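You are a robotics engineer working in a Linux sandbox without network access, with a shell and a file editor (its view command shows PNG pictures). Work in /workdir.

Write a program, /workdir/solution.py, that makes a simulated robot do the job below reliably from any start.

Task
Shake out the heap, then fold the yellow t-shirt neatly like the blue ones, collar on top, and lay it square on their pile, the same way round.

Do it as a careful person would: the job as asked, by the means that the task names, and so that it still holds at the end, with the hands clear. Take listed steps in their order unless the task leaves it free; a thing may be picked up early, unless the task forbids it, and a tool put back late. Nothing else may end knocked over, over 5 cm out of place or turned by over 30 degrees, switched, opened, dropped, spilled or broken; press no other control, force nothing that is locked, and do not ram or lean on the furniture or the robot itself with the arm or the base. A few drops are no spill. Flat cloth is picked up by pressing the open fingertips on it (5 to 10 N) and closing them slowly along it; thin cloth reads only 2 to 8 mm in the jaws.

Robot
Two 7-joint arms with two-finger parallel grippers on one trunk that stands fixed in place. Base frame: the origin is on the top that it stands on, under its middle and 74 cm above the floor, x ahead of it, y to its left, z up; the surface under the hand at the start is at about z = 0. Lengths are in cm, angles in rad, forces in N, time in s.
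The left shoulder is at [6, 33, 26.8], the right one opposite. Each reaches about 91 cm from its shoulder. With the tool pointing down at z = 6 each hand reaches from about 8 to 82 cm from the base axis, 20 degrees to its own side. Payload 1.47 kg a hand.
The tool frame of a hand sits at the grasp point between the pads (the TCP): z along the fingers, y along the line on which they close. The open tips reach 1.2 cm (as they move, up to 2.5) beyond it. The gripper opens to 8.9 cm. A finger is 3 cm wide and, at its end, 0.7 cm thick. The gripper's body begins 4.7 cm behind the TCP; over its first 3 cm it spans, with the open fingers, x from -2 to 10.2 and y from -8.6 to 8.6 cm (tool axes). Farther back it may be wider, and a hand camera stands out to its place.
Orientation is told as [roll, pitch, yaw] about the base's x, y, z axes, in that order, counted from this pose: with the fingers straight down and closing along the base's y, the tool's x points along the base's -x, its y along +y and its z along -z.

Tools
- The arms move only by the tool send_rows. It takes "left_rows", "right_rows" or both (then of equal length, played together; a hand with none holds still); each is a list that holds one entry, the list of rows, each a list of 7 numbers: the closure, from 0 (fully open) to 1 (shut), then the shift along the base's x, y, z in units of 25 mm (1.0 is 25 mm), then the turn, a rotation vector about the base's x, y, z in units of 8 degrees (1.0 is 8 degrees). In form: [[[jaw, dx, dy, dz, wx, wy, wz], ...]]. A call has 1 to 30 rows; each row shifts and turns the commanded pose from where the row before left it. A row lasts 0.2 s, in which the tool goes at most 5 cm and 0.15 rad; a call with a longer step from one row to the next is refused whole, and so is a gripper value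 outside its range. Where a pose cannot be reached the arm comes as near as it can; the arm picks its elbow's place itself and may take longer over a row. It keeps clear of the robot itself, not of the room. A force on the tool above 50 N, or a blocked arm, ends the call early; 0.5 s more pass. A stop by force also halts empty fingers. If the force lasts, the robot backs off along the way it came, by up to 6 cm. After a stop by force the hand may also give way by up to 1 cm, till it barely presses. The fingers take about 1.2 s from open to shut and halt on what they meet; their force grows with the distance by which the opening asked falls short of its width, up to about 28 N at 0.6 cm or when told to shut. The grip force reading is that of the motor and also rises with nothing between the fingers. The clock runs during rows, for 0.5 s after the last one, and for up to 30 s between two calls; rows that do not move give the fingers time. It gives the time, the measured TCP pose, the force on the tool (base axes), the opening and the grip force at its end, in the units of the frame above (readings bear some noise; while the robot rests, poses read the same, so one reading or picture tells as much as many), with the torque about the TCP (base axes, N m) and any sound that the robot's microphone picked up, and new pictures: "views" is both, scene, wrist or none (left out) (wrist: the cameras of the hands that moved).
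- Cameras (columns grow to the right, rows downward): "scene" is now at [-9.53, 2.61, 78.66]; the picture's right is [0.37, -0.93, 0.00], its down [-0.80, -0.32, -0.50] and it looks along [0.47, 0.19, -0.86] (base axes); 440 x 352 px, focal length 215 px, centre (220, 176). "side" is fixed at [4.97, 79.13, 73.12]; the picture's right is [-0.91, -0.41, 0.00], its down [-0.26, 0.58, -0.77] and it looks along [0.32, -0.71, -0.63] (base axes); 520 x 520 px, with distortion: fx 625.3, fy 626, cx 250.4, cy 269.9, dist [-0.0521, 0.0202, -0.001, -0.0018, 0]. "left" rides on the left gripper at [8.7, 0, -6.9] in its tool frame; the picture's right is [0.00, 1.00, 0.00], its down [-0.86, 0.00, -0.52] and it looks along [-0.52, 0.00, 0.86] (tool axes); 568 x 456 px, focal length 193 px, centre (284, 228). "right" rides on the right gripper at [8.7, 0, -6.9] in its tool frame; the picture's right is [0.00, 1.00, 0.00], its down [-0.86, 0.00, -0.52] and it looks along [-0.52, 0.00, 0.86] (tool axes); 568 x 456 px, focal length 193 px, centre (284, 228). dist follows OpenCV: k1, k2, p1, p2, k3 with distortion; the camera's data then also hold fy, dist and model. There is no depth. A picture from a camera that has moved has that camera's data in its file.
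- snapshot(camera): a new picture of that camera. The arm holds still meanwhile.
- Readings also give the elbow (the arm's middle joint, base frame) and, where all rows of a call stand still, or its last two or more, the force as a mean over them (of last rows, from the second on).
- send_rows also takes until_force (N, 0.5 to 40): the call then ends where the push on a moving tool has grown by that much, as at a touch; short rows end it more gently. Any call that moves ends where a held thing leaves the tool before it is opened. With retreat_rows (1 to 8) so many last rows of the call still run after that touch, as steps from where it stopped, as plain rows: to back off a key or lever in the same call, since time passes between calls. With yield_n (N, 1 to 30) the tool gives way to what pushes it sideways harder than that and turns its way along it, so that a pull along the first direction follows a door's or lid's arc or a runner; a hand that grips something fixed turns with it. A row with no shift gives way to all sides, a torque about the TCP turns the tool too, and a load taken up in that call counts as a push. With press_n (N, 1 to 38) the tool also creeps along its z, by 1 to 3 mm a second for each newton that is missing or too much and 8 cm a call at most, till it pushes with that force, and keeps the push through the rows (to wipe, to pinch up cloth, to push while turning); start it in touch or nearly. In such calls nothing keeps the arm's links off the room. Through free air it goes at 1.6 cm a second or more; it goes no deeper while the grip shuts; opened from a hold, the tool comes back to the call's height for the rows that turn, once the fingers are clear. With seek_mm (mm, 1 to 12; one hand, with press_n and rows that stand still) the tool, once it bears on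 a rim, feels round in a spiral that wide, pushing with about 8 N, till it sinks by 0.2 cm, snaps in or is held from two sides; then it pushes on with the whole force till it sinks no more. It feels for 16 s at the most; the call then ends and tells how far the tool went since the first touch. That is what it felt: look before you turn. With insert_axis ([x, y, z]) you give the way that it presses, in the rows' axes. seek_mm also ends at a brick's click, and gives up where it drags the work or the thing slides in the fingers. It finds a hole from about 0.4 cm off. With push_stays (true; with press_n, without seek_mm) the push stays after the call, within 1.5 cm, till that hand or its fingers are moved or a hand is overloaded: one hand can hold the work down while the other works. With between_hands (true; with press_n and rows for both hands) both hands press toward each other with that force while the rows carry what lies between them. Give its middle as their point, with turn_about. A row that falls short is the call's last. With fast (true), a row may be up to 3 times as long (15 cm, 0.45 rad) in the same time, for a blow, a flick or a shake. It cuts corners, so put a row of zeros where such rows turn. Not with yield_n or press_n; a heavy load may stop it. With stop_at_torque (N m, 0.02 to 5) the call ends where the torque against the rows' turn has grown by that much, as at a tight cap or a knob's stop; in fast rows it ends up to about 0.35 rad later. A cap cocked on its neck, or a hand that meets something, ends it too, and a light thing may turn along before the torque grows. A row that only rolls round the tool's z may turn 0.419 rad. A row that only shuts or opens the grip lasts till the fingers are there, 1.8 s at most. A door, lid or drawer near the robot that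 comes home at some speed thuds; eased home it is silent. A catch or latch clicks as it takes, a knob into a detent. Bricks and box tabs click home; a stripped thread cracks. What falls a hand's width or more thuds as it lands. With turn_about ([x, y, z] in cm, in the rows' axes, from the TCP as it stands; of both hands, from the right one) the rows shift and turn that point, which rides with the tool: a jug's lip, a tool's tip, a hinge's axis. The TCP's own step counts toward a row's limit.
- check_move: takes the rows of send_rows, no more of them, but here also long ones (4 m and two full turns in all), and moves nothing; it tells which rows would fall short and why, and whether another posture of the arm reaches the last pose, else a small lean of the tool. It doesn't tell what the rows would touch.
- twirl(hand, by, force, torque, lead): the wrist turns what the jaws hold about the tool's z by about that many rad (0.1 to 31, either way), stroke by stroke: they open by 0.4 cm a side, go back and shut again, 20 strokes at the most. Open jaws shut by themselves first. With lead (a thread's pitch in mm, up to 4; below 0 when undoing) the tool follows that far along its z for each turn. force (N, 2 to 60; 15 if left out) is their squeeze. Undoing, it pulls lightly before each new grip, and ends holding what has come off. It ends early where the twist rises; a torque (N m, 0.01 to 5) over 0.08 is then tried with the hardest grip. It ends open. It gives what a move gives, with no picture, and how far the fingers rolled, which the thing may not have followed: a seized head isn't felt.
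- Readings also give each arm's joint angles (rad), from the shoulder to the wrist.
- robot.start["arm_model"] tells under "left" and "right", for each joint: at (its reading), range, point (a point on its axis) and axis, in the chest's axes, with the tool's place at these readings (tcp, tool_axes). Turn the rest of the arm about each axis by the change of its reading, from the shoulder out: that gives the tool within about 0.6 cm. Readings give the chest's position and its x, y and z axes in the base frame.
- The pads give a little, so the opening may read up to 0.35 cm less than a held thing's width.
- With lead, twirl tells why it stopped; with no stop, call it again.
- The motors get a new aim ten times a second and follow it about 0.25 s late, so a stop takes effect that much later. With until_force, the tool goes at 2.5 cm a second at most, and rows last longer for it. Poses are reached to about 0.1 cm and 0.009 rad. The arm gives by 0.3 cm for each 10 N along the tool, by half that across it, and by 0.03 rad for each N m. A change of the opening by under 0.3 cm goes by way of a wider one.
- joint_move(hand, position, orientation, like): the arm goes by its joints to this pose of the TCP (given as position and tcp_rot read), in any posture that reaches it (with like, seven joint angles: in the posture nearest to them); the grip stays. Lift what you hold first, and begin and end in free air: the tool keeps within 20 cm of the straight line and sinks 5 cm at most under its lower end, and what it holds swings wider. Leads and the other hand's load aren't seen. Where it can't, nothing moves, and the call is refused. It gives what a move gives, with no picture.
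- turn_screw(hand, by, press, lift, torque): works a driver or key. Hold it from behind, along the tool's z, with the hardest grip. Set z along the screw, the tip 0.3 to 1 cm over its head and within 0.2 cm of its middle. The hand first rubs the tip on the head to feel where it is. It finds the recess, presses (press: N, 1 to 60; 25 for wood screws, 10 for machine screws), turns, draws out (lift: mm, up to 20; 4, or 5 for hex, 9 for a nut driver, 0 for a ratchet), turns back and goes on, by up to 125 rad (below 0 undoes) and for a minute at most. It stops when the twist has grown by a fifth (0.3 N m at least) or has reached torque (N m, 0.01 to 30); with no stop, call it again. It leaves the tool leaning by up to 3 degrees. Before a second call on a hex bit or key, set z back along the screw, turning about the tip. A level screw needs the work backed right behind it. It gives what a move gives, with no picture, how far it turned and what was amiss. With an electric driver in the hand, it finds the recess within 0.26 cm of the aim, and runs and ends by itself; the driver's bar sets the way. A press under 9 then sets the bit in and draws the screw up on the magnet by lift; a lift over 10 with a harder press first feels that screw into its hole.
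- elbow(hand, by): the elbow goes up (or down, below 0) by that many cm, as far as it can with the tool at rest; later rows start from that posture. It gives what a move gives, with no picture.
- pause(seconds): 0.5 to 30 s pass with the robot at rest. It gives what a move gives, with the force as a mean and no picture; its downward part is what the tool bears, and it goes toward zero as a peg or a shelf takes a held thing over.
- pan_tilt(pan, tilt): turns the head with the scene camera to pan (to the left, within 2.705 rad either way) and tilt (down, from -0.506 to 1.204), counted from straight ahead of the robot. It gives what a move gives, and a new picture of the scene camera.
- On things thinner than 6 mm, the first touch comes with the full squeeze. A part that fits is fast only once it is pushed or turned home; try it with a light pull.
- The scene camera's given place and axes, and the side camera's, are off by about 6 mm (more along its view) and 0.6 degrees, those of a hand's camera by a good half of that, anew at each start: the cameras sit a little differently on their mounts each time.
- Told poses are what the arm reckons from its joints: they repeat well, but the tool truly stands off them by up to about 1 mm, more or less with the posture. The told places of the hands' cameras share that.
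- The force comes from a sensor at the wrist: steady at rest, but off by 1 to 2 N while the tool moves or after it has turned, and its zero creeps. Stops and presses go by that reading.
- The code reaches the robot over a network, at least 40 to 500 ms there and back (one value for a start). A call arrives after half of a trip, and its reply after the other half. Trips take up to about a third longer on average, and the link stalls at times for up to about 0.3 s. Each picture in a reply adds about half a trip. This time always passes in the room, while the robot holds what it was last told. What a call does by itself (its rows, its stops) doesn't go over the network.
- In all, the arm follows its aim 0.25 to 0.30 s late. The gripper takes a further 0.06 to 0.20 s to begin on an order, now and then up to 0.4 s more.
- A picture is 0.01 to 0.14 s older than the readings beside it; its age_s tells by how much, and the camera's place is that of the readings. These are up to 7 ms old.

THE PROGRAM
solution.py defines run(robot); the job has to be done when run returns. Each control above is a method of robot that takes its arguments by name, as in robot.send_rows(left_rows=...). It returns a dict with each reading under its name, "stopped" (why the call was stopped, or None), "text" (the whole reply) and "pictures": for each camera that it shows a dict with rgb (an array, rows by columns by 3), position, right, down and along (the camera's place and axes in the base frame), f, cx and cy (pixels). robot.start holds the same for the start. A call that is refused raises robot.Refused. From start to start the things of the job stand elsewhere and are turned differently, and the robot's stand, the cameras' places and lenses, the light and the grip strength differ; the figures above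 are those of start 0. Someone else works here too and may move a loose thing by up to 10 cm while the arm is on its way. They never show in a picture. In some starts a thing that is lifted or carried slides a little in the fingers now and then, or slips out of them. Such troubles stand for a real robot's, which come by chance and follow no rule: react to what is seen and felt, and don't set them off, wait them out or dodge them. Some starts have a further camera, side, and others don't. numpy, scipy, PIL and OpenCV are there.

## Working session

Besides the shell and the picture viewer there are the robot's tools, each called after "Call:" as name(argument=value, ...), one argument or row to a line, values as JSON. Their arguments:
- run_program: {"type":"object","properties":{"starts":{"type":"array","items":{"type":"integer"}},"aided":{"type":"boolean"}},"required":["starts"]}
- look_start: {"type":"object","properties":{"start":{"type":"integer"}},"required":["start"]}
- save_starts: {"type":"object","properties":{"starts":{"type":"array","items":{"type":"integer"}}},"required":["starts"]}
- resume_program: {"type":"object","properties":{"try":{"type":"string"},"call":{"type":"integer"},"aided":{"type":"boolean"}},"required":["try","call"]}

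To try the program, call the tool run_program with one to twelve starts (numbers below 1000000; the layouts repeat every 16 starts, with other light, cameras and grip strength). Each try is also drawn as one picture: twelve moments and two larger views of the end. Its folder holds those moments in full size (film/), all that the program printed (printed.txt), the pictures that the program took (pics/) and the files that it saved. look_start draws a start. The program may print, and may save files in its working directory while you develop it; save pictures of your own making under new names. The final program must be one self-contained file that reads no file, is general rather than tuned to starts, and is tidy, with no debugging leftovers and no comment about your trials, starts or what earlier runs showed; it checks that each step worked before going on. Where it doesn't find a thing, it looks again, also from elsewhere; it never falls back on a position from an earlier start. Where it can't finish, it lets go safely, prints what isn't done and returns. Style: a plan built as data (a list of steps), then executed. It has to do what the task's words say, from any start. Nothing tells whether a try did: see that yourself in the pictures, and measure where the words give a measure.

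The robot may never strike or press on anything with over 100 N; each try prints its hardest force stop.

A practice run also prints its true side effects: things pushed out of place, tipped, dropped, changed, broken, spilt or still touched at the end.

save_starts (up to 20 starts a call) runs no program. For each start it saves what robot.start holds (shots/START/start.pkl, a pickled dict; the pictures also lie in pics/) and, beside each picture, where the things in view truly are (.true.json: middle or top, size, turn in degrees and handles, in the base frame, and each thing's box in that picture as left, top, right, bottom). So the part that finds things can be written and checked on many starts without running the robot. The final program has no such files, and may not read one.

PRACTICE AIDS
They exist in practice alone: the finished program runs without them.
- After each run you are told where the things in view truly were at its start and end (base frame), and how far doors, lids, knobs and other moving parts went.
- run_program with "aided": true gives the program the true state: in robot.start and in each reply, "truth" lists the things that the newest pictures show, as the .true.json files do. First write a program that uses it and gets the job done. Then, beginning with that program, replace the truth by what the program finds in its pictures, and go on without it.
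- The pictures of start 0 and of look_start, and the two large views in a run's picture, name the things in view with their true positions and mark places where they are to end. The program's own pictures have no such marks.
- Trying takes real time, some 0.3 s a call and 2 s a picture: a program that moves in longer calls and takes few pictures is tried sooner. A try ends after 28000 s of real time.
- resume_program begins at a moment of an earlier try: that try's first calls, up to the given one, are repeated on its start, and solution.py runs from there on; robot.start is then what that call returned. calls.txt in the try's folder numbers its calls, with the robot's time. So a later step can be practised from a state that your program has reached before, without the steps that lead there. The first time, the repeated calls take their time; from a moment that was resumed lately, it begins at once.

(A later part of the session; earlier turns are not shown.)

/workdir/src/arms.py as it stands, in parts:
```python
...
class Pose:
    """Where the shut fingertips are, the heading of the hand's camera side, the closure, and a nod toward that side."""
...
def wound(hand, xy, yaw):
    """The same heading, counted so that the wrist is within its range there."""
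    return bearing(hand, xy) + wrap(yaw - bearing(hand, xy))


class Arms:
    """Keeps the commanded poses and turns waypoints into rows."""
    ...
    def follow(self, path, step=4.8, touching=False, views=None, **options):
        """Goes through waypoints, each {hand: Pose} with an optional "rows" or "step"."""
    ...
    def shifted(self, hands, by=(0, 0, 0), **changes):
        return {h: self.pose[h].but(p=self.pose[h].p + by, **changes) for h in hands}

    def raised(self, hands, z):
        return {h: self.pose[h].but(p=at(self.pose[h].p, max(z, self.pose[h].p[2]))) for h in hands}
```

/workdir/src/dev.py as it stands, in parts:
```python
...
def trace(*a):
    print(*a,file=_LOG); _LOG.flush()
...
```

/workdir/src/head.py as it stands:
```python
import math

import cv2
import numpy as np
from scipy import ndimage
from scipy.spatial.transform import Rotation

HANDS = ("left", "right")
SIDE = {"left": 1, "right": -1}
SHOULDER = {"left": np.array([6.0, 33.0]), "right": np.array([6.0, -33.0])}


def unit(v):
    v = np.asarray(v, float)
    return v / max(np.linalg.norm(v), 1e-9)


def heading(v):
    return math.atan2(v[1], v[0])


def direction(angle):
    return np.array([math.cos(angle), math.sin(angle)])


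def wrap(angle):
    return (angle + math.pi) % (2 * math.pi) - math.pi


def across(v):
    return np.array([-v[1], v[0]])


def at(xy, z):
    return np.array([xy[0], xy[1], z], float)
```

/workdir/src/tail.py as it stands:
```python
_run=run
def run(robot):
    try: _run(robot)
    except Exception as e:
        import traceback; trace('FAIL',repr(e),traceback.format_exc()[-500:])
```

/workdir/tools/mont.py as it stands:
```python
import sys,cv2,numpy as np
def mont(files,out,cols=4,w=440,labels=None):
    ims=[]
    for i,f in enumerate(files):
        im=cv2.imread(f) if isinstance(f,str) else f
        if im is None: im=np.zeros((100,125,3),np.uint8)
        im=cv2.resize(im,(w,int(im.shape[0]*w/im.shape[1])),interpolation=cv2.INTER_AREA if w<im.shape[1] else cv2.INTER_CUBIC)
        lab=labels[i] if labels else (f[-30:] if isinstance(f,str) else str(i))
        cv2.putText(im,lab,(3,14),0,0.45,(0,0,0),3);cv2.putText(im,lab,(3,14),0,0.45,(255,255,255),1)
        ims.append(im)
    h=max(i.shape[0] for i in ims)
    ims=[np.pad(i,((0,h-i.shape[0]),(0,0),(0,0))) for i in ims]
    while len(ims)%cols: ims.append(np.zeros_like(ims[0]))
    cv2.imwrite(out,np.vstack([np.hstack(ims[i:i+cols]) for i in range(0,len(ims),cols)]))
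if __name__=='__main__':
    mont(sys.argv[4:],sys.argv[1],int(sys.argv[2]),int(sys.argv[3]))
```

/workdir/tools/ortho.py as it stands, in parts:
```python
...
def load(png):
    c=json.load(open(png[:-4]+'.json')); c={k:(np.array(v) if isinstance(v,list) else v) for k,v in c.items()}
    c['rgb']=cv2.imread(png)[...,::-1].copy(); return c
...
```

View /workdir/view/a.png

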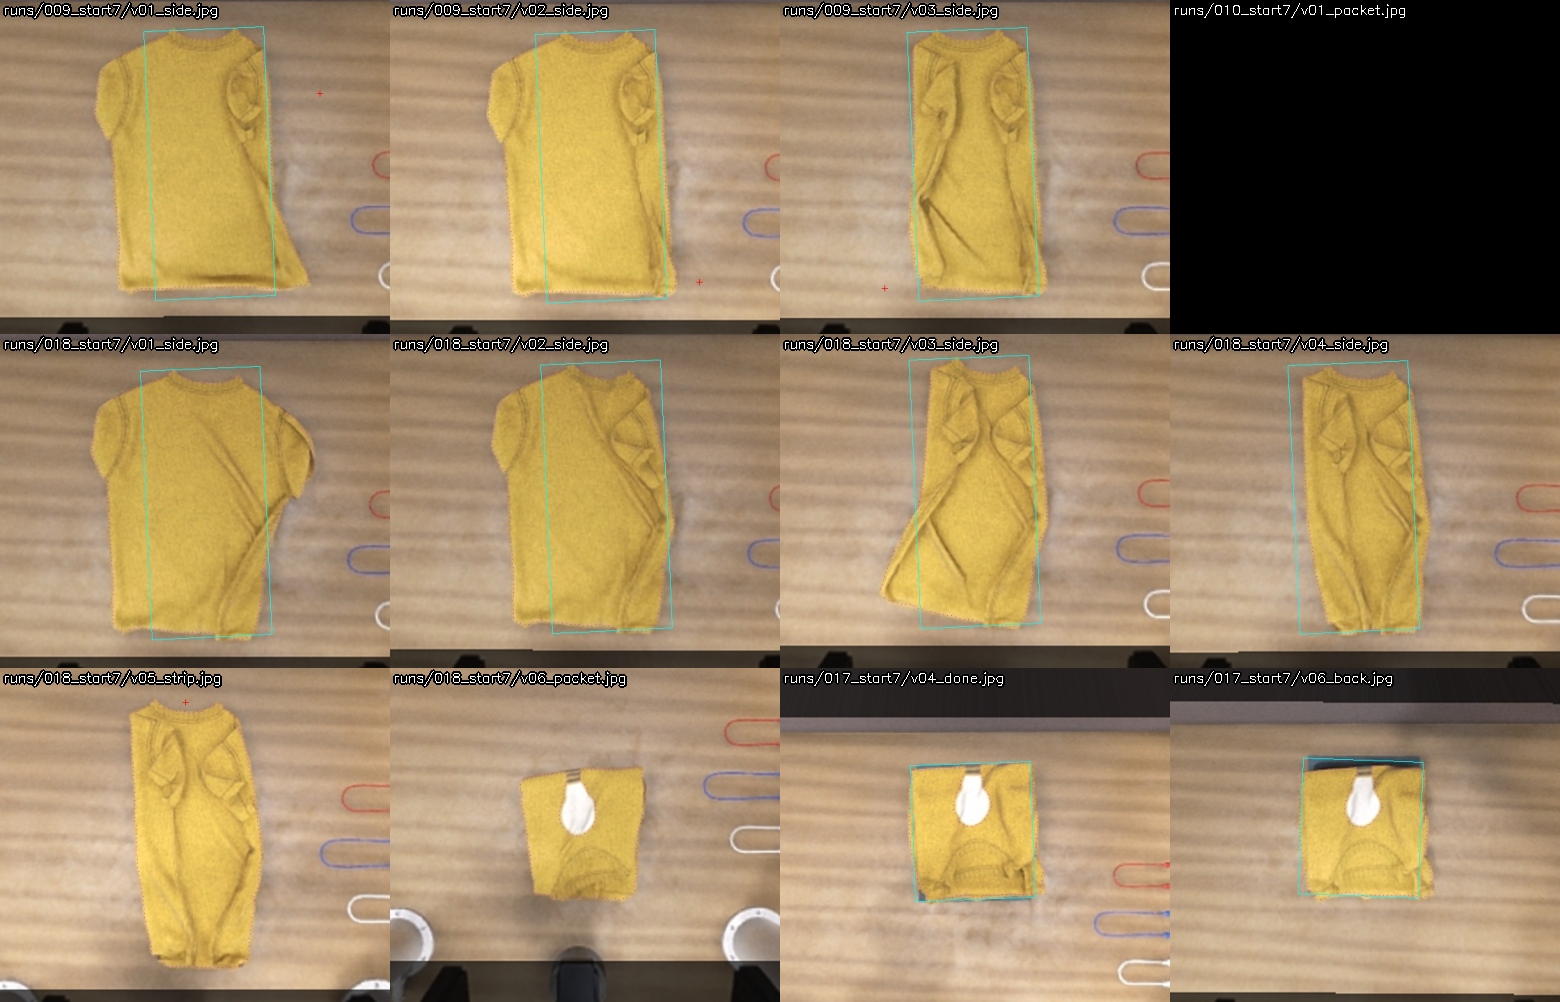

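```bash
cd /workdir && cat src/exp5.py src/exp6.py src/exp7.py | cut -c1-220; for r in 012 013 014 015 016; do echo $r $(ls runs/${r}_start7 | grep jpg); done; python3 tools/mont.py view/a.png 5 310 runs/011_start7/v05_done.jpg $(ls runs/01[2-6]_start7/v*.jpg | grep -v 'pile\|scene' | head -18) runs/018_start7/v08_laid.jpg 2>/dev/null
```

```text
def blues(a):
    for t in a.reply['truth']:
        if t['name'] in('folded blue t-shirt','pile board'): trace('   P',t['name'][:6],t['centre'],t['yaw'])
    return max([t for t in a.reply['truth'] if t['name']=='folded blue t-shirt'],key=lambda t:t['centre'][2])
def run(robot):
    a=Arms(robot)
    v=View(robot.start['pictures']['left'],2); s=v.shirt(); axis=np.array([1.,0]); n=across(axis)
    a.follow([{'left':Pose([26,60,42],0.0,0.0)}],views='wrist')
    pile=blues(a); pc=np.array(pile['centre'][:2]); pa=direction(math.radians(pile['yaw']+90))
    y=heading(pa)
    a.follow([{'left':Pose(at(pc+2*pa,12),y,0.0)},{'left':Pose(at(pc+2*pa,6),y,0.0)}])
    a.follow([{'left':Pose(at(pc+2*pa,1),y,0.0)}],step=0.4,until_force=8)
    for d in (6,-6):
        a.follow([a.shifted(['left'],at(d*pa,0))],step=1,touching=True,views='wrist'); blues(a)
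    a.follow([a.shifted(['left'],[0,0,10]),{'left':Pose([26,60,42],0.0,0.0)}],views='wrist')
    pile=blues(a); pc=np.array(pile['centre'][:2]); pa=direction(math.radians(pile['yaw']+90)); nn=across(pa)
    w=s.outline[:,1]; wc=(w.max()+w.min())/2; G=np.array([s.outline[abs(w-wc-4)<1.5][:,0].max()-3,wc])
    y=-math.pi/2
    a.follow([{'left':Pose(at(G,25),y,0.5)}])
    pinch(a,{'left':(G,-axis,y)})
    P0=G; P3=pc+17*pa; P1=G+[26,5]; P2=P3+32*pa
    path=[]; head=0
    for t in np.linspace(0.05,1,20):
        p=(1-t)**3*P0+3*t*(1-t)**2*P1+3*t*t*(1-t)*P2+t**3*P3
        path.append(p)
    back=G-12*axis; poses=[]
    for p in path:
        head=head+wrap(heading(p-back)-head); back=p-12*direction(head)
        poses.append({'left':Pose(at(p,1.5),y+head,1.0)})
    a.follow(poses,step=2.5,touching=True,views='both'); _K[0]+=1; raw('drag',a.reply,['scene','left'])
    y2=y+head+wrap(heading(-pa)-head)
    a.follow([{'left':Pose(at(pc+16*pa,9),y2,1.0)},{'left':Pose(at(pc+8*pa,11),y2,1.0)},{'left':Pose(at(pc-4*pa,8),y2,1.0)},{'left':Pose(at(pc-9*pa,6.8),y2,1.0)}],step=2,touching=True)
    release(a,['left'])
    a.follow([{'left':Pose([22,62,42],0.0,0.0)}],views='both')
    pv=View(a.reply['pictures']['left'],7)
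    keep('done',pv,[],pv.shirt(),[[pc+i*12.2*pa+j*10.75*nn for i,j in((1,1),(1,-1),(-1,-1),(-1,1))]],reply=a.reply)
def blues(a,tag=''):
    r=a.reply; T=[t for t in r['truth'] if t['name'] in('folded blue t-shirt','pile board')]; T.sort(key=lambda t:t['centre'][2])
    trace('P',tag,r['left_position'],r['left_contact_force'],r['left_wrist_torque'],r['left_opening'],*[(t['centre'],t['yaw']) for t in T[:3:2]],(r['stopped'] or '')[:50])
    b=[t for t in T if t['name']=='pile board']
    return (np.array(b[0]['centre'][:2]),math.radians(b[0]['yaw']+90)) if b else None
def go(a,path,**k):
    try: a.follow(path,touching=True,views='wrist',**k)
    except Setback as e: trace('SB',str(e)[:60])
def run(robot):
    a=Arms(robot)
    bc=np.array([12.3,63.3]); y=math.radians(19)
    a.follow([{'left':Pose([26,60,42],0.0,0.0)}])
    for jaw,extra,turn,out in((0.0,1.9,0,14.3),(0.5,1.2,0,14.3),(1.0,1.2,-math.pi/2,13.6)):
        pa=direction(y); nn=across(pa); G=bc+out*pa; trace('P----',jaw,extra,turn)
        a.follow([{'left':Pose(at(G,10),y+turn,jaw)},{'left':Pose(at(G,2.5),y+turn,jaw)}],views='wrist'); blues(a,'free')
        a.follow([{'left':Pose(at(G,-3),y+turn,jaw)}],step=0.4,until_force=6)
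        go(a,[a.shifted(['left'],[0,0,-extra])]); blues(a,'press')
        for d in (2*pa,3*pa,-1*nn,-2*nn,-3*nn):
            go(a,[a.shifted(['left'],at(d,0))],step=1); bc,y2=blues(a,str(d.round(1))) or (bc,y)
        y=y2
        go(a,[a.shifted(['left'],[0,0,10])])
def run(robot):
    a=Arms(robot)
    pc=np.array([12.2,63.0]); pa=direction(math.radians(20)); nn=across(pa); P=box(pc,pa,24.4,21.5)
    release(a,['left'])
    def see(tag,p,z):
        a.follow([{'left':Pose(at(p,40),0.3,0.0)}],views='wrist')
        v=View(a.reply['pictures']['left'],z); s=v.shirt(); keep(tag,v,[],s,[P],reply=a.reply); return s
    s=see('arrived',pc+24*pa,1.5); c,ax,L,W=rect(s,pa); trace(c,ax,L,W); n=across(ax)
    for sg in(-1,1):
        corner=s.outline[np.argmax(s.outline@(-pa+sg*nn))]; G=corner+3.2*ax-sg*2.3*n
        y=heading(sg*n); y=wound('left',G,y)
        d=unit(ax-0.0*sg*n)
        a.follow([{'left':Pose(at(G,14),y,0.6)}])
        pinch(a,{'left':(G,d,y)},jaw=0.6)
        T=pc+7.5*pa+sg*8.6*nn
        a.follow([{'left':Pose(at(G,4),y,1.0)},{'left':Pose(at(G+0.4*(T-G),8),y,1.0)},{'left':Pose(at(T,7.5),y,1.0)},{'left':Pose(at(T,6.3),y,1.0)}],step=2,touching=True)
        release(a,['left'])
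        s=see('corner',pc+20*pa,5)
    u=s.outline@pa; w=(s.outline-pc)@nn; wc=(w[u<u.min()+5].max()+w[u<u.min()+5].min())/2
    G=pc+(u[abs(abs(w-wc)-4)<1].min()-pc@pa+3)*pa+wc*nn; y=heading(nn)
    a.follow([{'left':Pose(at(G,18),y,0.6)}])
    pinch(a,{'left':(G,pa,y)},floor=5,jaw=0.6,press=6)
    a.follow([a.shifted(['left'],[0,0,1]),{'left':Pose(at(pc-9.5*pa,6),y,1.0)}],step=2,touching=True)
    release(a,['left'])
    see('done',pc+10*pa,7)
012 v01_drag_left.jpg v01_drag_scene.jpg v02_done.jpg
013 v01_near_left.jpg v02_near_left.jpg
014
015
016 v01_arrived.jpg v02_corner.jpg v03_corner.jpg v04_done.jpg
```

View /workdir/view/a.png

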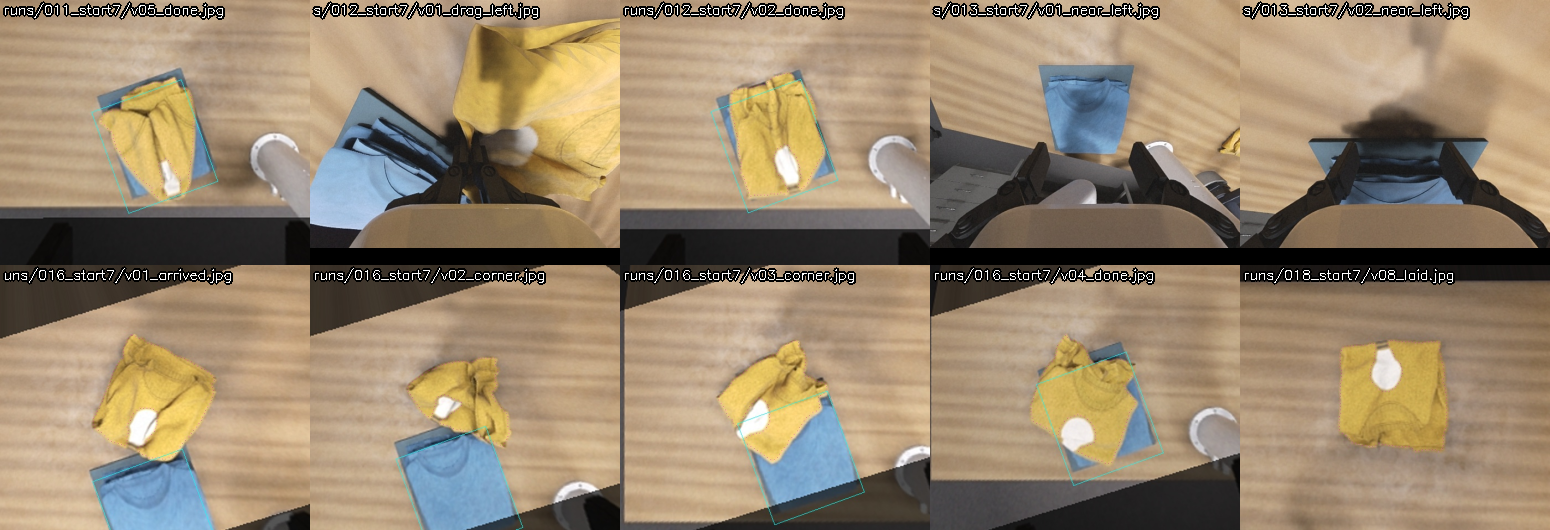

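```bash
cd /workdir && cat > src/exp10.py <<'EOF'
LEAN={'left':0.0,'right':0.0}; _nl=needed_lean; AUTO=[True]
def needed_lean(hand,p):
    return _nl(hand,p) if AUTO[0] else LEAN[hand]
def txt(r): return ' | '.join(l for l in r['text'].split('\n') if ': [' not in l and not l.startswith(('left_','right_','time','chest')))[:260]
def creep(a,hands,by,n,tag,**k):
    for i in range(n):
        want={h:a.pose[h].p+by for h in hands}
        try: ok=a.follow([a.shifted(hands,np.array(by,float))],**k)
        except Setback as e: trace('R',tag,'SB',str(e)[:100]); ok=False
        miss={h:np.linalg.norm(a.pose[h].p-want[h]) for h in hands}
        if not ok or max(miss.values())>0.3: break
    trace('R',tag,{h:(a.pose[h].p.round(1).tolist(),np.round(a.reply[h+'_tcp_rot'],2).tolist(),np.round(a.reply[h+'_elbow']).tolist(),a.reply[h+'_joint angles']) for h in hands},txt(a.reply))
def run(robot):
    a=Arms(robot); PI=math.pi
    a.follow([{'left':Pose([40,35,30],PI/2,0.55),'right':Pose([35,-20,35],-PI/2,0.55)}])
    AUTO[0]=False
    for y in (20,27,34,41):
        a.follow([{'left':Pose([34,y,16],PI/2,0.55)},{'left':Pose([27,y,2.5],PI/2,0.55)}])
        creep(a,['left'],[-1.5,0,0],12,f'left y{y}')
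        a.follow([{'left':Pose([34,y,2.5],PI/2,0.55)}])
    AUTO[0]=True
    for y,ly in ((22,(4,15.5)),(28,(4,15.5)),(33,(4,15.5)),(38,(10,12))):
        hd=heading(ly)
        a.follow([a.raised(HANDS,16),{'left':Pose([30+ly[0],y+ly[1],16],hd,0.55),'right':Pose([30,y,16],hd-PI,0.55)},{'left':Pose([25+ly[0],y+ly[1],2.5],hd,0.55),'right':Pose([25,y,2.5],hd-PI,0.55)}])
        creep(a,HANDS,[-1.5,0,0],9,f'both y{y}')
        a.follow([a.shifted(HANDS,[8,0,0])])
    a.follow([a.raised(HANDS,20),{'left':Pose([45,50,25],1.0,0.55),'right':Pose([35,-20,35],-PI/2,0.55)}])
    AUTO[0]=False
    for lean,yaw,jaw in((0,PI/2,0.75),(0,PI/2,0.55),(0.2,PI/2,0.75),(0.4,PI/2,0.75),(0.8,PI/2,1.0),(0,PI/2,0.0),(0,0,0.55),(0,2.85,0.55),(0.3,2.85,0.55)):
        LEAN['left']=lean
        a.follow([{'left':Pose([55,33,10],yaw,jaw)},{'left':Pose([58,33,4],yaw,jaw)}])
        creep(a,['left'],[16,0,0],1,f'wall {lean} {yaw:.1f} {jaw}',step=0.4,until_force=4)
        a.follow([a.shifted(['left'],[-6,0,0])])
EOF
B="src/head.py src/arms.py src/pics.py src/dev.py src/explib.py"; tools/build.sh $B src/exp10.py src/tail.py; timeout 60 python3 tools/fake.py 7 | cut -c1-150 | tail -5
```

```text
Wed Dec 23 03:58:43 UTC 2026
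R wall 0 1.6 0.0 {'left': ([74.0, 33.0, 4.0], [-0.0, 0.0, -1.57], [3.0, 35.0, 56.0], [0.705, -0.298, 0.112, 1.922, 0.033, 1.517, -2.332])} 
R wall 0 0.0 0.55 {'left': ([74.0, 33.0, 4.0], [-0.0, 0.0, -3.14], [3.0, 35.0, 56.0], [0.705, -0.298, 0.112, 1.922, 0.033, 1.517, -2.332])} 
R wall 0 2.9 0.55 {'left': ([74.0, 33.0, 4.0], [-0.0, 0.0, -0.29], [3.0, 35.0, 56.0], [0.705, -0.298, 0.112, 1.922, 0.033, 1.517, -2.332])} 
R wall 0.3 2.9 0.55 {'left': ([74.0, 33.0, 4.0], [0.09, -0.29, -0.3], [3.0, 35.0, 56.0], [0.705, -0.298, 0.112, 1.922, 0.033, 1.517, -2.332])} 
  #139 r0 t253.2  L[67.3 33.0 6.4] F[0.0
```

Call:
run_program(
  starts=[7],
  aided=true,
)

```text
start 7: the program ran to its end; ended at 82 s after 55 calls; force stops 0; side effects: none; picture: runs/019_start7/film.png
truly, at the start (base frame, cm): yellow t-shirt middle [28.0, -2.5, 3.5], its own corners (two of the hem, then the upper outer ends) [[25.2, 1.4, 0.1], [29.0, -2.3, 0.1], [25.9, -14.0, 0.1], [24.6, -5.7, 0.1]], the middle of its top edge [26.1, -5.8, 5.8], 16% lying open; blue link lead middle [34.8, -30.0, 0.2]; red link lead middle [44.8, -32.0, 0.3]; blue barrel plug middle [37.0, -39.3, 0.6], turned 180.0 degrees; red barrel plug middle [42.6, -39.3, 0.6], turned -3.0 degrees; blue barrel plug middle [32.6, -39.3, 0.6], turned 0.0 degrees; white link lead middle [24.8, -32.5, 0.3]; red barrel plug middle [47.0, -39.3, 0.6], turned -176.0 degrees; white barrel plug middle [27.0, -39.3, 0.6], turned -175.0 degrees; white barrel plug middle [22.6, -39.3, 0.6], turned -4.0 degrees
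truly, at the end (base frame, cm): yellow t-shirt middle [28.0, -2.5, 3.5], its own corners (two of the hem, then the upper outer ends) [[25.2, 1.4, 0.1], [29.0, -2.3, 0.1], [25.9, -14.0, 0.1], [24.6, -5.7, 0.1]], the middle of its top edge [26.1, -5.8, 5.8], 16% lying open; folded blue t-shirt middle [11.9, 62.9, 4.0], turned -70.0 degrees; folded blue t-shirt middle [12.8, 64.1, 1.9], turned -72.0 degrees; pile board middle [12.3, 63.3, 0.5], turned -71.0 degrees
```

```bash
cd /workdir && grep '^R\|FAIL' runs/019_start7/log.txt | cut -c1-520
```

```text
R left y20 {'left': ([18.2, 19.7, 2.5], [-0.01, 0.0, -1.57], [8.0, 59.0, 41.0], [1.471, -1.152, -1.115, 3.161, -1.117, 1.147, 3.058])} left hand out of reach, approached as far as the arm can: row 1 (row 1: joint 4, 7 at its end (1 is at the shoulder); short by 1.7 cm and 0.0 rad)
R left y27 {'left': ([22.1, 26.9, 2.6], [0.0, -0.0, -1.57], [-1.0, 61.0, 21.0], [1.141, -1.787, -1.419, 3.161, -1.415, 1.782, 2.728])} left hand out of reach, approached as far as the arm can: row 1 (row 1: joint 4 at its end (1 is at the shoulder); short by 1.1 cm and 0.0 rad)
R left y34 {'left': ([23.0, 34.0, 2.5], [-0.0, 0.0, -1.57], [-10.0, 55.0, 14.0], [0.742, -2.014, -1.511, 3.159, -1.503, 2.014, 2.332])} left hand out of reach, approached as far as the arm can: row 1 (row 1: joint 2, 4 at its end (1 is at the shoulder); short by 1.4 cm and 0.0 rad)
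R left y41 {'left': ([20.9, 41.0, 2.6], [-0.0, 0.0, -1.57], [-18.0, 46.0, 14.0], [0.305, -2.016, -1.497, 3.161, -1.489, 2.018, 1.897])} left hand out of reach, approached as far as the arm can: row 1 (row 1: joint 2, 4 at its end (1 is at the shoulder); short by 1.4 cm and 0.0 rad)
R both y22 {'left': ([15.5, 37.5, 2.5], [-0.32, -0.26, -1.78], [-14.0, 55.0, 26.0], [0.641, -1.625, -1.45, 2.971, -1.124, 1.887, 1.859]), 'right': ([11.5, 22.0, 2.5], [-0.0, -0.0, 1.31], [2.0, -14.0, 49.0], [1.888, 0.567, -0.463, 1.881, 0.349, 0.771, 3.061])} left hand out of reach, approached as far as the arm can: row 1 (row 1: the arm would meet the robot's body; short by 0.4 cm and 0.017 rad)
R both y28 {'left': ([21.5, 43.5, 2.5], [-0.08, -0.08, -1.82], [-17.0, 52.0, 25.0], [0.508, -1.674, -1.412, 2.972, -1.342, 1.768, 1.67]), 'right': ([19.5, 28.0, 2.4], [0.0, -0.0, 1.32], [5.0, -9.0, 44.0], [1.705, 0.787, -0.463, 1.513, 0.405, 0.935, 2.946])} right hand out of reach, approached as far as the arm can: row 1 (row 1: the arm would meet the robot's body; short by 1.5 cm and 0.0 rad)
R both y33 {'left': ([23.0, 48.5, 2.5], [0.01, 0.01, -1.82], [-19.0, 49.0, 25.0], [0.387, -1.662, -1.436, 2.951, -1.47, 1.677, 1.515]), 'right': ([20.3, 33.0, 2.5], [0.0, 0.0, 1.32], [7.0, -6.0, 39.0], [1.621, 0.974, -0.44, 1.166, 0.408, 1.089, 2.988])} right hand out of reach, approached as far as the arm can: row 1 (row 1: the arm would meet the robot's body; short by 1.2 cm and 0.0 rad)
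FAIL Setback('the left arm fell short') +ly[1],16],hd,0.55),'right':Pose([30,y,16],hd-PI,0.55)},{'left':Pose([25+ly[0],y+ly[1],2.5],hd,0.55),'right':Pose([25,y,2.5],hd-PI,0.55)}])
```

```bash
cd /workdir && tail -12 runs/019_start7/log.txt | grep -v '  T ' | cut -c1-330; python3 - <<'EOF'
import re
s=open('/workdir/src/exp10.py').read()
i=s.index("    for y in (20,27"); j=s.index("    a.follow([a.raised(HANDS,20)")
s=s[:i]+'''    AUTO[0]=True
    for y,hd,rel in ((28,1.3,0),(28,1.3,PI),(40,0.3,0),(40,0.3,PI)):
        ly=16*direction(hd); ry=hd-PI+rel+(0.2 if rel==0 and hd>1 else 0)
        try:
            a.follow([a.raised(HANDS,20),{'left':Pose([34+ly[0]*1.6,y+ly[1]*1.6,20],hd,0.55),'right':Pose([34,y,20],wound('right',[34,y],ry),0.55)}])
            a.follow([{'left':Pose([25+ly[0]*1.4,y+ly[1]*1.4,5],hd,0.55),'right':Pose([25,y,5],wound('right',[25,y],ry),0.55)}])
            creep(a,['left'],at(-direction(hd),0),12,f'gap {y} {hd} {rel}')
            creep(a,HANDS,[-1.5,0,0],6,f'near {y} {hd} {rel}')
            a.follow([a.shifted(HANDS,[6,0,0])]); a.follow([a.shifted(['left'],at(8*direction(hd),0))])
        except Setback as e: trace('R SB',e,txt(a.reply))
'''+s[j:]
s=s.replace("    AUTO[0]=False\n    AUTO[0]=True","").replace("a.follow([a.raised(HANDS,20),{'left':Pose([45,50,25],1.0,0.55),'right':Pose([35,-20,35],-PI/2,0.55)}])","a.follow([a.raised(HANDS,20),{'left':Pose([45,60,25],1.0,0.55)},{'right':Pose([35,-20,35],0,0.55)}])")
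open('/workdir/src/exp10.py','w').write(s)
EOF
B="src/head.py src/arms.py src/pics.py src/dev.py src/explib.py"; tools/build.sh $B src/exp10.py src/tail.py; timeout 60 python3 tools/fake.py 7 | cut -c1-100 | tail -2
```

```text
  #54 r69 t79.7  L[31.3 48.5 5.1] F[-2.5 1.0 0.8] o4.0 j7 1.7 ez26 R[28.2 32.9 5.0] F[1.2 -2.3 -1.0] o4.0 j7 2.9 ez37
  #55 r72 t82.0  L[40.3 50.0 18.6] F[-3.1 1.0 0.6] o4.0 j7 1.3 ez32 R[29.5 37.0 18.5] F[1.3 -1.4 -0.9] o4.0 j7 3.1 ez35
off left [14.57  0.02] [35.  50.   2.5] ['right hand out of reach, approached as far as the arm can: row 7 (row 7: joint 7 at its end (1 is at the shoulder); short by 0.4 cm and 0.035 rad)']
off right [14.28  0.11] [25.  38.   2.5] ['right hand out of reach, approached as far as the arm can: row 7 (row 7: joint 7 at its end (1 is at the shoulder); short by 0.4 cm and 0.035 rad)']
FAIL Setback('the left arm fell short') +ly[1],16],hd,0.55),'right':Pose([30,y,16],hd-PI,0.55)},{'left':Pose([25+ly[0],y+ly[1],2.5],hd,0.55),'right':Pose([25,y,2.5],hd-PI,0.55)}])
    ~~~~~~~~^^^^^^^^^^^^^^^^^^^^^^^^^^^^^^^^^^^^^^^^^^^^^^^^^^^^^^^^^^^^^^^^^^^^^^^^^^^^^^^^^^^^^^^^^^^^^^^^^^^^^^^^^^^^^^^^^^^^^^^^^^^^^^^^^^^^^^^^^^^^^^^^^^^^^^^^^^^^^^^^^^^^^^^^^^^^^^^^^^^^^^^^
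  File "solution.py", line 172, in follow
    raise Setback(self.reply["stopped"] or f"the {short[0]} arm fell short")
<run_path>.Setback: the left arm fell short

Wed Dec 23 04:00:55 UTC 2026
R wall 0.3 2.9 0.55 {'left': ([74.0, 33.0, 4.0], [0.09, -0.29, -0.3], [3.0, 35.0, 56.0], [0.705, -0.
  #127 r0 t244.2  L[67.3 33.0 6.4] F[0.0
```

Call:
run_program(
  starts=[7],
  aided=true,
)

```text
start 7: the program ran to its end; ended at 208 s after 100 calls; force stops 1, the hardest at 52 N; side effects: none; picture: runs/020_start7/film.png
truly, at the start (base frame, cm): yellow t-shirt middle [28.0, -2.5, 3.5], its own corners (two of the hem, then the upper outer ends) [[25.2, 1.4, 0.1], [29.0, -2.3, 0.1], [25.9, -14.0, 0.1], [24.6, -5.7, 0.1]], the middle of its top edge [26.1, -5.8, 5.8], 16% lying open; blue link lead middle [34.8, -30.0, 0.2]; red link lead middle [44.8, -32.0, 0.3]; blue barrel plug middle [37.0, -39.3, 0.6], turned 180.0 degrees; red barrel plug middle [42.6, -39.3, 0.6], turned -3.0 degrees; blue barrel plug middle [32.6, -39.3, 0.6], turned 0.0 degrees; white link lead middle [24.8, -32.5, 0.3]; red barrel plug middle [47.0, -39.3, 0.6], turned -176.0 degrees; white barrel plug middle [27.0, -39.3, 0.6], turned -175.0 degrees; white barrel plug middle [22.6, -39.3, 0.6], turned -4.0 degrees
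truly, at the end (base frame, cm): yellow t-shirt middle [28.0, -2.5, 3.5], its own corners (two of the hem, then the upper outer ends) [[25.2, 1.4, 0.1], [29.0, -2.3, 0.1], [25.9, -14.0, 0.1], [24.6, -5.7, 0.1]], the middle of its top edge [26.1, -5.8, 5.8], 16% lying open; blue link lead middle [34.8, -30.0, 0.2]; red link lead middle [44.8, -32.0, 0.3]; white link lead middle [24.8, -32.5, 0.3]; blue barrel plug middle [37.0, -39.3, 0.6], turned 180.0 degrees; blue barrel plug middle [32.6, -39.3, 0.6], turned 0.0 degrees; red barrel plug middle [42.6, -39.3, 0.6], turned -3.0 degrees; white barrel plug middle [27.0, -39.3, 0.6], turned -175.0 degrees; red barrel plug middle [47.0, -39.3, 0.6], turned -176.0 degrees; white barrel plug middle [22.6, -39.3, 0.6], turned -4.0 degrees
```

```bash
cd /workdir && grep '^R\|FAIL' runs/020_start7/log.txt | cut -c1-460
```

```text
R gap 28 1.3 0 {'left': ([27.8, 38.0, 5.0], [0.0, -0.02, -1.83], [-6.0, 30.0, 54.0], [-0.227, -0.62, -0.028, 3.067, 0.0, 0.703, 1.058])} 
R near 28 1.3 0 {'left': ([20.3, 38.0, 5.0], [-0.18, -0.12, -1.83], [-11.0, 31.0, 51.0], [-0.188, -0.77, -0.201, 3.103, -0.157, 1.021, 1.08]), 'right': ([18.7, 27.9, 5.0], [-0.0, -0.0, 1.5], [12.0, -11.0, 46.0], [1.267, 0.682, 0.127, 1.529, -0.103, 0.935, 3.07])} right hand out of reach, approached as far as the arm can: row 1 (row 1: the arm would meet the robot's body; short by 1.0 cm and 0.0 rad)
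R gap 28 1.3 3.141592653589793 {'left': ([29.0, 41.6, 5.3], [0.01, -0.06, -1.84], [-4.0, 33.0, 55.0], [-0.171, -0.515, -0.281, 2.985, -0.133, 0.686, 0.993])} 
R near 28 1.3 3.141592653589793 {'left': ([27.5, 41.6, 5.3], [0.01, -0.01, -1.84], [-7.0, 32.0, 54.0], [-0.213, -0.609, -0.243, 3.04, -0.185, 0.705, 1.03]), 'right': ([23.5, 26.9, 4.8], [0.0, 0.07, -1.85], [19.0, -14.0, 46.0], [0.84, 0.721, 0.56, 1.609, -0.476, 0.878, 0.279])} 
R SB stopped in row 2 (right hand): the force on the tool passed its limit at 52 N (the readings are from after the stop) (hand on the other arm); the commanded pose is now the measured one stops so far: 1, the hardest at 52 N | stopped in row 2 (right hand): the force on the tool passed its limit at 52 N (the readings are from after the stop) (hand on the other arm); the commanded pose is now the measured one
R gap 40 0.3 0 {'left': ([36.8, 43.6, 4.9], [0.01, 0.04, -2.84], [5.0, 34.0, 56.0], [-0.199, -0.211, -0.147, 2.784, -0.045, 0.531, -0.003])} left hand out of reach, approached as far as the arm can: row 1 (row 1: the arm would meet the other arm; short by 1.0 cm and 0.0 rad) | stops so far: 1, the hardest at 52 N
R near 40 0.3 0 {'left': ([35.3, 43.6, 4.9], [-0.0, 0.01, -2.84], [4.0, 33.0, 57.0], [-0.213, -0.239, -0.147, 2.798, -0.068, 0.576, 0.002]), 'right': ([24.6, 39.9, 5.2], [0.19, -0.14, 0.26], [19.0, -8.0, 36.0], [0.972, 1.131, 0.73, 0.99, -0.805, 1.021, -1.768])} right hand out of reach, approached as far as the arm can: row 1 (row 1: the arm would meet the robot's body; short by 0.6 cm and 0.0 rad) | stops so far: 1, the hardest at 52 N
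R gap 40 0.3 3.141592653589793 SB stopped in row 1 (right hand): the arm was blocked (hand on the other arm); the commanded pose is no
R gap 40 0.3 3.141592653589793 {'left': ([37.7, 43.8, 5.4], [0.01, -0.06, -2.83], [8.0, 32.0, 56.0], [-0.604, -0.133, 0.278, 2.656, 0.066, 0.672, -0.066])} the left upper arm leant on something, up to 53 N | hardest press of base, trunk or arm so far: 45 N | stops so far: 2, the hardest at 52 N | stopped in row 1 (right hand): the arm was blocked (hand on the other arm); the commanded pose is now the measured one
R near 40 0.3 3.141592653589793 {'left': ([36.2, 43.8, 5.4], [0.01, 0.02, -2.84], [5.0, 32.0, 57.0], [-0.452, -0.227, 0.106, 2.77, 0.066, 0.581, -0.099]), 'right': ([22.6, 40.3, 5.2], [-0.21, 0.19, -2.88], [16.0, -8.0, 39.0], [1.11, 1.007, 0.438, 1.11, -0.562, 0.857, 1.347])} the left upper arm leant on something, up to 29 N | hardest press of base, trunk or arm so far: 45 N | stops so far: 2, the hardest at 52 N
R wall 0 1.6 0.75 {'left': ([68.8, 33.1, 4.0], [0.01, 0.04, -1.58], [29.0, 36.0, 46.0], [-0.161, 0.719, 0.22, 1.513, -0.225, 0.923, 1.703])} hardest press of base, trunk or arm so far: 45 N | stops so far: 2, the hardest at 52 N | stopped in row 30 (left hand): the force on the tool changed by as much as was asked; the commanded pose now lies on the row's line, as far along as the tool got
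R wall 0 1.6 0.55 {'left': ([68.0, 33.0, 4.0], [0.0, 0.0, -1.57], [29.0, 36.0, 46.0], [-0.18, 0.7, 0.23, 1.546, -0.187, 0.916, 1.679])} hardest press of base, trunk or arm so far: 45 N | stops so far: 2, the hardest at 52 N | stopped in row 28 (left hand): the force on the tool changed by as much as was asked; the commanded pose now lies on the row's line, as far along as the tool got
R wall 0.2 1.6 0.75 {'left': ([70.2, 33.0, 4.0], [0.2, 0.0, -1.57], [27.0, 36.0, 47.0], [-0.182, 0.639, 0.208, 1.71, -0.204, 0.614, 1.7])} hardest press of base, trunk or arm so far: 45 N | stops so far: 2, the hardest at 52 N | stopped in row 3 (left hand): the force on the tool changed by as much as was asked; the commanded pose now lies on the row's line, as far along as the tool got
R wall 0.4 1.6 0.75 {'left': ([71.9, 32.9, 4.1], [0.4, 0.0, -1.57], [27.0, 36.0, 48.0], [-0.161, 0.607, 0.159, 1.864, -0.262, 0.279, 1.758])} hardest press of base, trunk or arm so far: 45 N | stops so far: 2, the hardest at 52 N | stopped in row 8 (left hand): the force on the tool changed by as much as was asked; the commanded pose now lies on the row's line, as far along as the tool got
R wall 0.8 1.6 1.0 {'left': ([74.0, 33.0, 4.0], [0.79, 0.0, -1.57], [29.0, 31.0, 46.0], [0.108, 0.7, -0.176, 2.039, -0.246, -0.396, 1.859])} hardest press of base, trunk or arm so far: 45 N | stops so far: 2, the hardest at 52 N
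R wall 0 1.6 0.0 {'left': ([66.4, 33.0, 4.0], [0.01, 0.0, -1.57], [28.0, 37.0, 47.0], [-0.271, 0.658, 0.33, 1.639, -0.26, 0.881, 1.731])} hardest press of base, trunk or arm so far: 45 N | stops so far: 2, the hardest at 52 N | stopped in row 24 (left hand): the force on the tool changed by as much as was asked; the commanded pose now lies on the row's line, as far along as the tool got
R wall 0 0.0 0.55 {'left': ([64.2, 33.1, 4.0], [-0.01, 0.0, -3.14], [26.0, 40.0, 48.0], [-0.461, 0.642, 0.546, 1.737, -0.435, 0.881, 0.279])} hardest press of base, trunk or arm so far: 45 N | stops so far: 2, the hardest at 52 N | stopped in row 18 (left hand): the force on the tool changed by as much as was asked; the commanded pose now lies on the row's line, as far along as the tool got
R wall 0 2.9 0.55 {'left': ([69.3, 32.9, 4.1], [0.0, -0.01, -0.29], [29.0, 35.0, 45.0], [-0.119, 0.731, 0.159, 1.48, -0.133, 0.932, 2.93])} hardest press of base, trunk or arm so far: 45 N | stops so far: 2, the hardest at 52 N | stopped in row 30 (left hand): the force on the tool changed by as much as was asked; the commanded pose now lies on the row's line, as far along as the tool got
R wall 0.3 2.9 0.55 {'left': ([72.7, 33.1, 4.0], [0.09, -0.29, -0.3], [28.0, 33.0, 47.0], [0.028, 0.653, -0.031, 1.721, 0.04, 0.469, 2.822])} hardest press of base, trunk or arm so far: 45 N | stops so far: 2, the hardest at 52 N | stopped in row 10 (left hand): the force on the tool changed by as much as was asked; the commanded pose now lies on the row's line, as far along as the tool got
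```

```bash
cd /workdir && python3 - <<'EOF'
import pickle,cv2,numpy as np
ims=[]
for f in ['runs/018_start7/v06_packet.pkl','runs/017_start7/v02_pile.pkl']:
    p,_=pickle.load(open(f,'rb')); print(p['position'],p['along'],p['right'])
    ims.append(cv2.resize(np.asarray(p['rgb'])[...,::-1],None,fx=1.4,fy=1.4,interpolation=cv2.INTER_CUBIC))
cv2.imwrite('view/a.png',np.hstack(ims))
EOF
ls runs/020_start7/film | head -3; python3 - <<'EOF'
import json
for n in range(16):
    T={}
    import glob
    for f in glob.glob(f'/workdir/shots/{n}/pics/*.true.json'):
        for t in json.load(open(f))['things']: T[t['name']+str(round(t['centre'][2])) if 'blue t' in t['name'] else t['name']]=t
    print(n,[(k[:12],t['centre'][:2],t.get('yaw')) for k,t in T.items() if k in('pile board','folded blue t-shirt4','folded blue t-shirt2','yellow t-shirt')])
EOF
```

```text
[30.75 -1.81 53.1 ] [-3.304e-01 -8.000e-04 -9.438e-01] [-6.e-04 -1.e+00  1.e-03]
[64.67 63.   52.79] [-0.3453  0.0997 -0.9332] [ 0.0089 -0.994  -0.1094]
00_0s.png
01_12s.png
02_30s.png
0 [('yellow t-shi', [29.7, 24.7], None)]
1 [('yellow t-shi', [31.2, 6.6], None)]
2 [('yellow t-shi', [29.2, -0.6], None)]
3 [('yellow t-shi', [33.4, 0.5], None)]
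4 [('yellow t-shi', [29.8, 7.6], None)]
5 [('yellow t-shi', [30.1, 0.9], None)]
6 [('yellow t-shi', [30.6, 9.0], None)]
7 [('yellow t-shi', [28.0, -2.5], None)]
8 [('yellow t-shi', [25.2, 34.9], None)]
9 [('yellow t-shi', [25.0, 8.4], None)]
10 [('yellow t-shi', [35.4, 1.3], None)]
11 [('yellow t-shi', [31.3, -12.5], None)]
12 [('yellow t-shi', [25.8, 37.3], None)]
13 [('yellow t-shi', [26.3, 2.9], None)]
14 [('yellow t-shi', [32.5, 8.1], None)]
15 [('yellow t-shi', [36.7, 14.2], None)]
```

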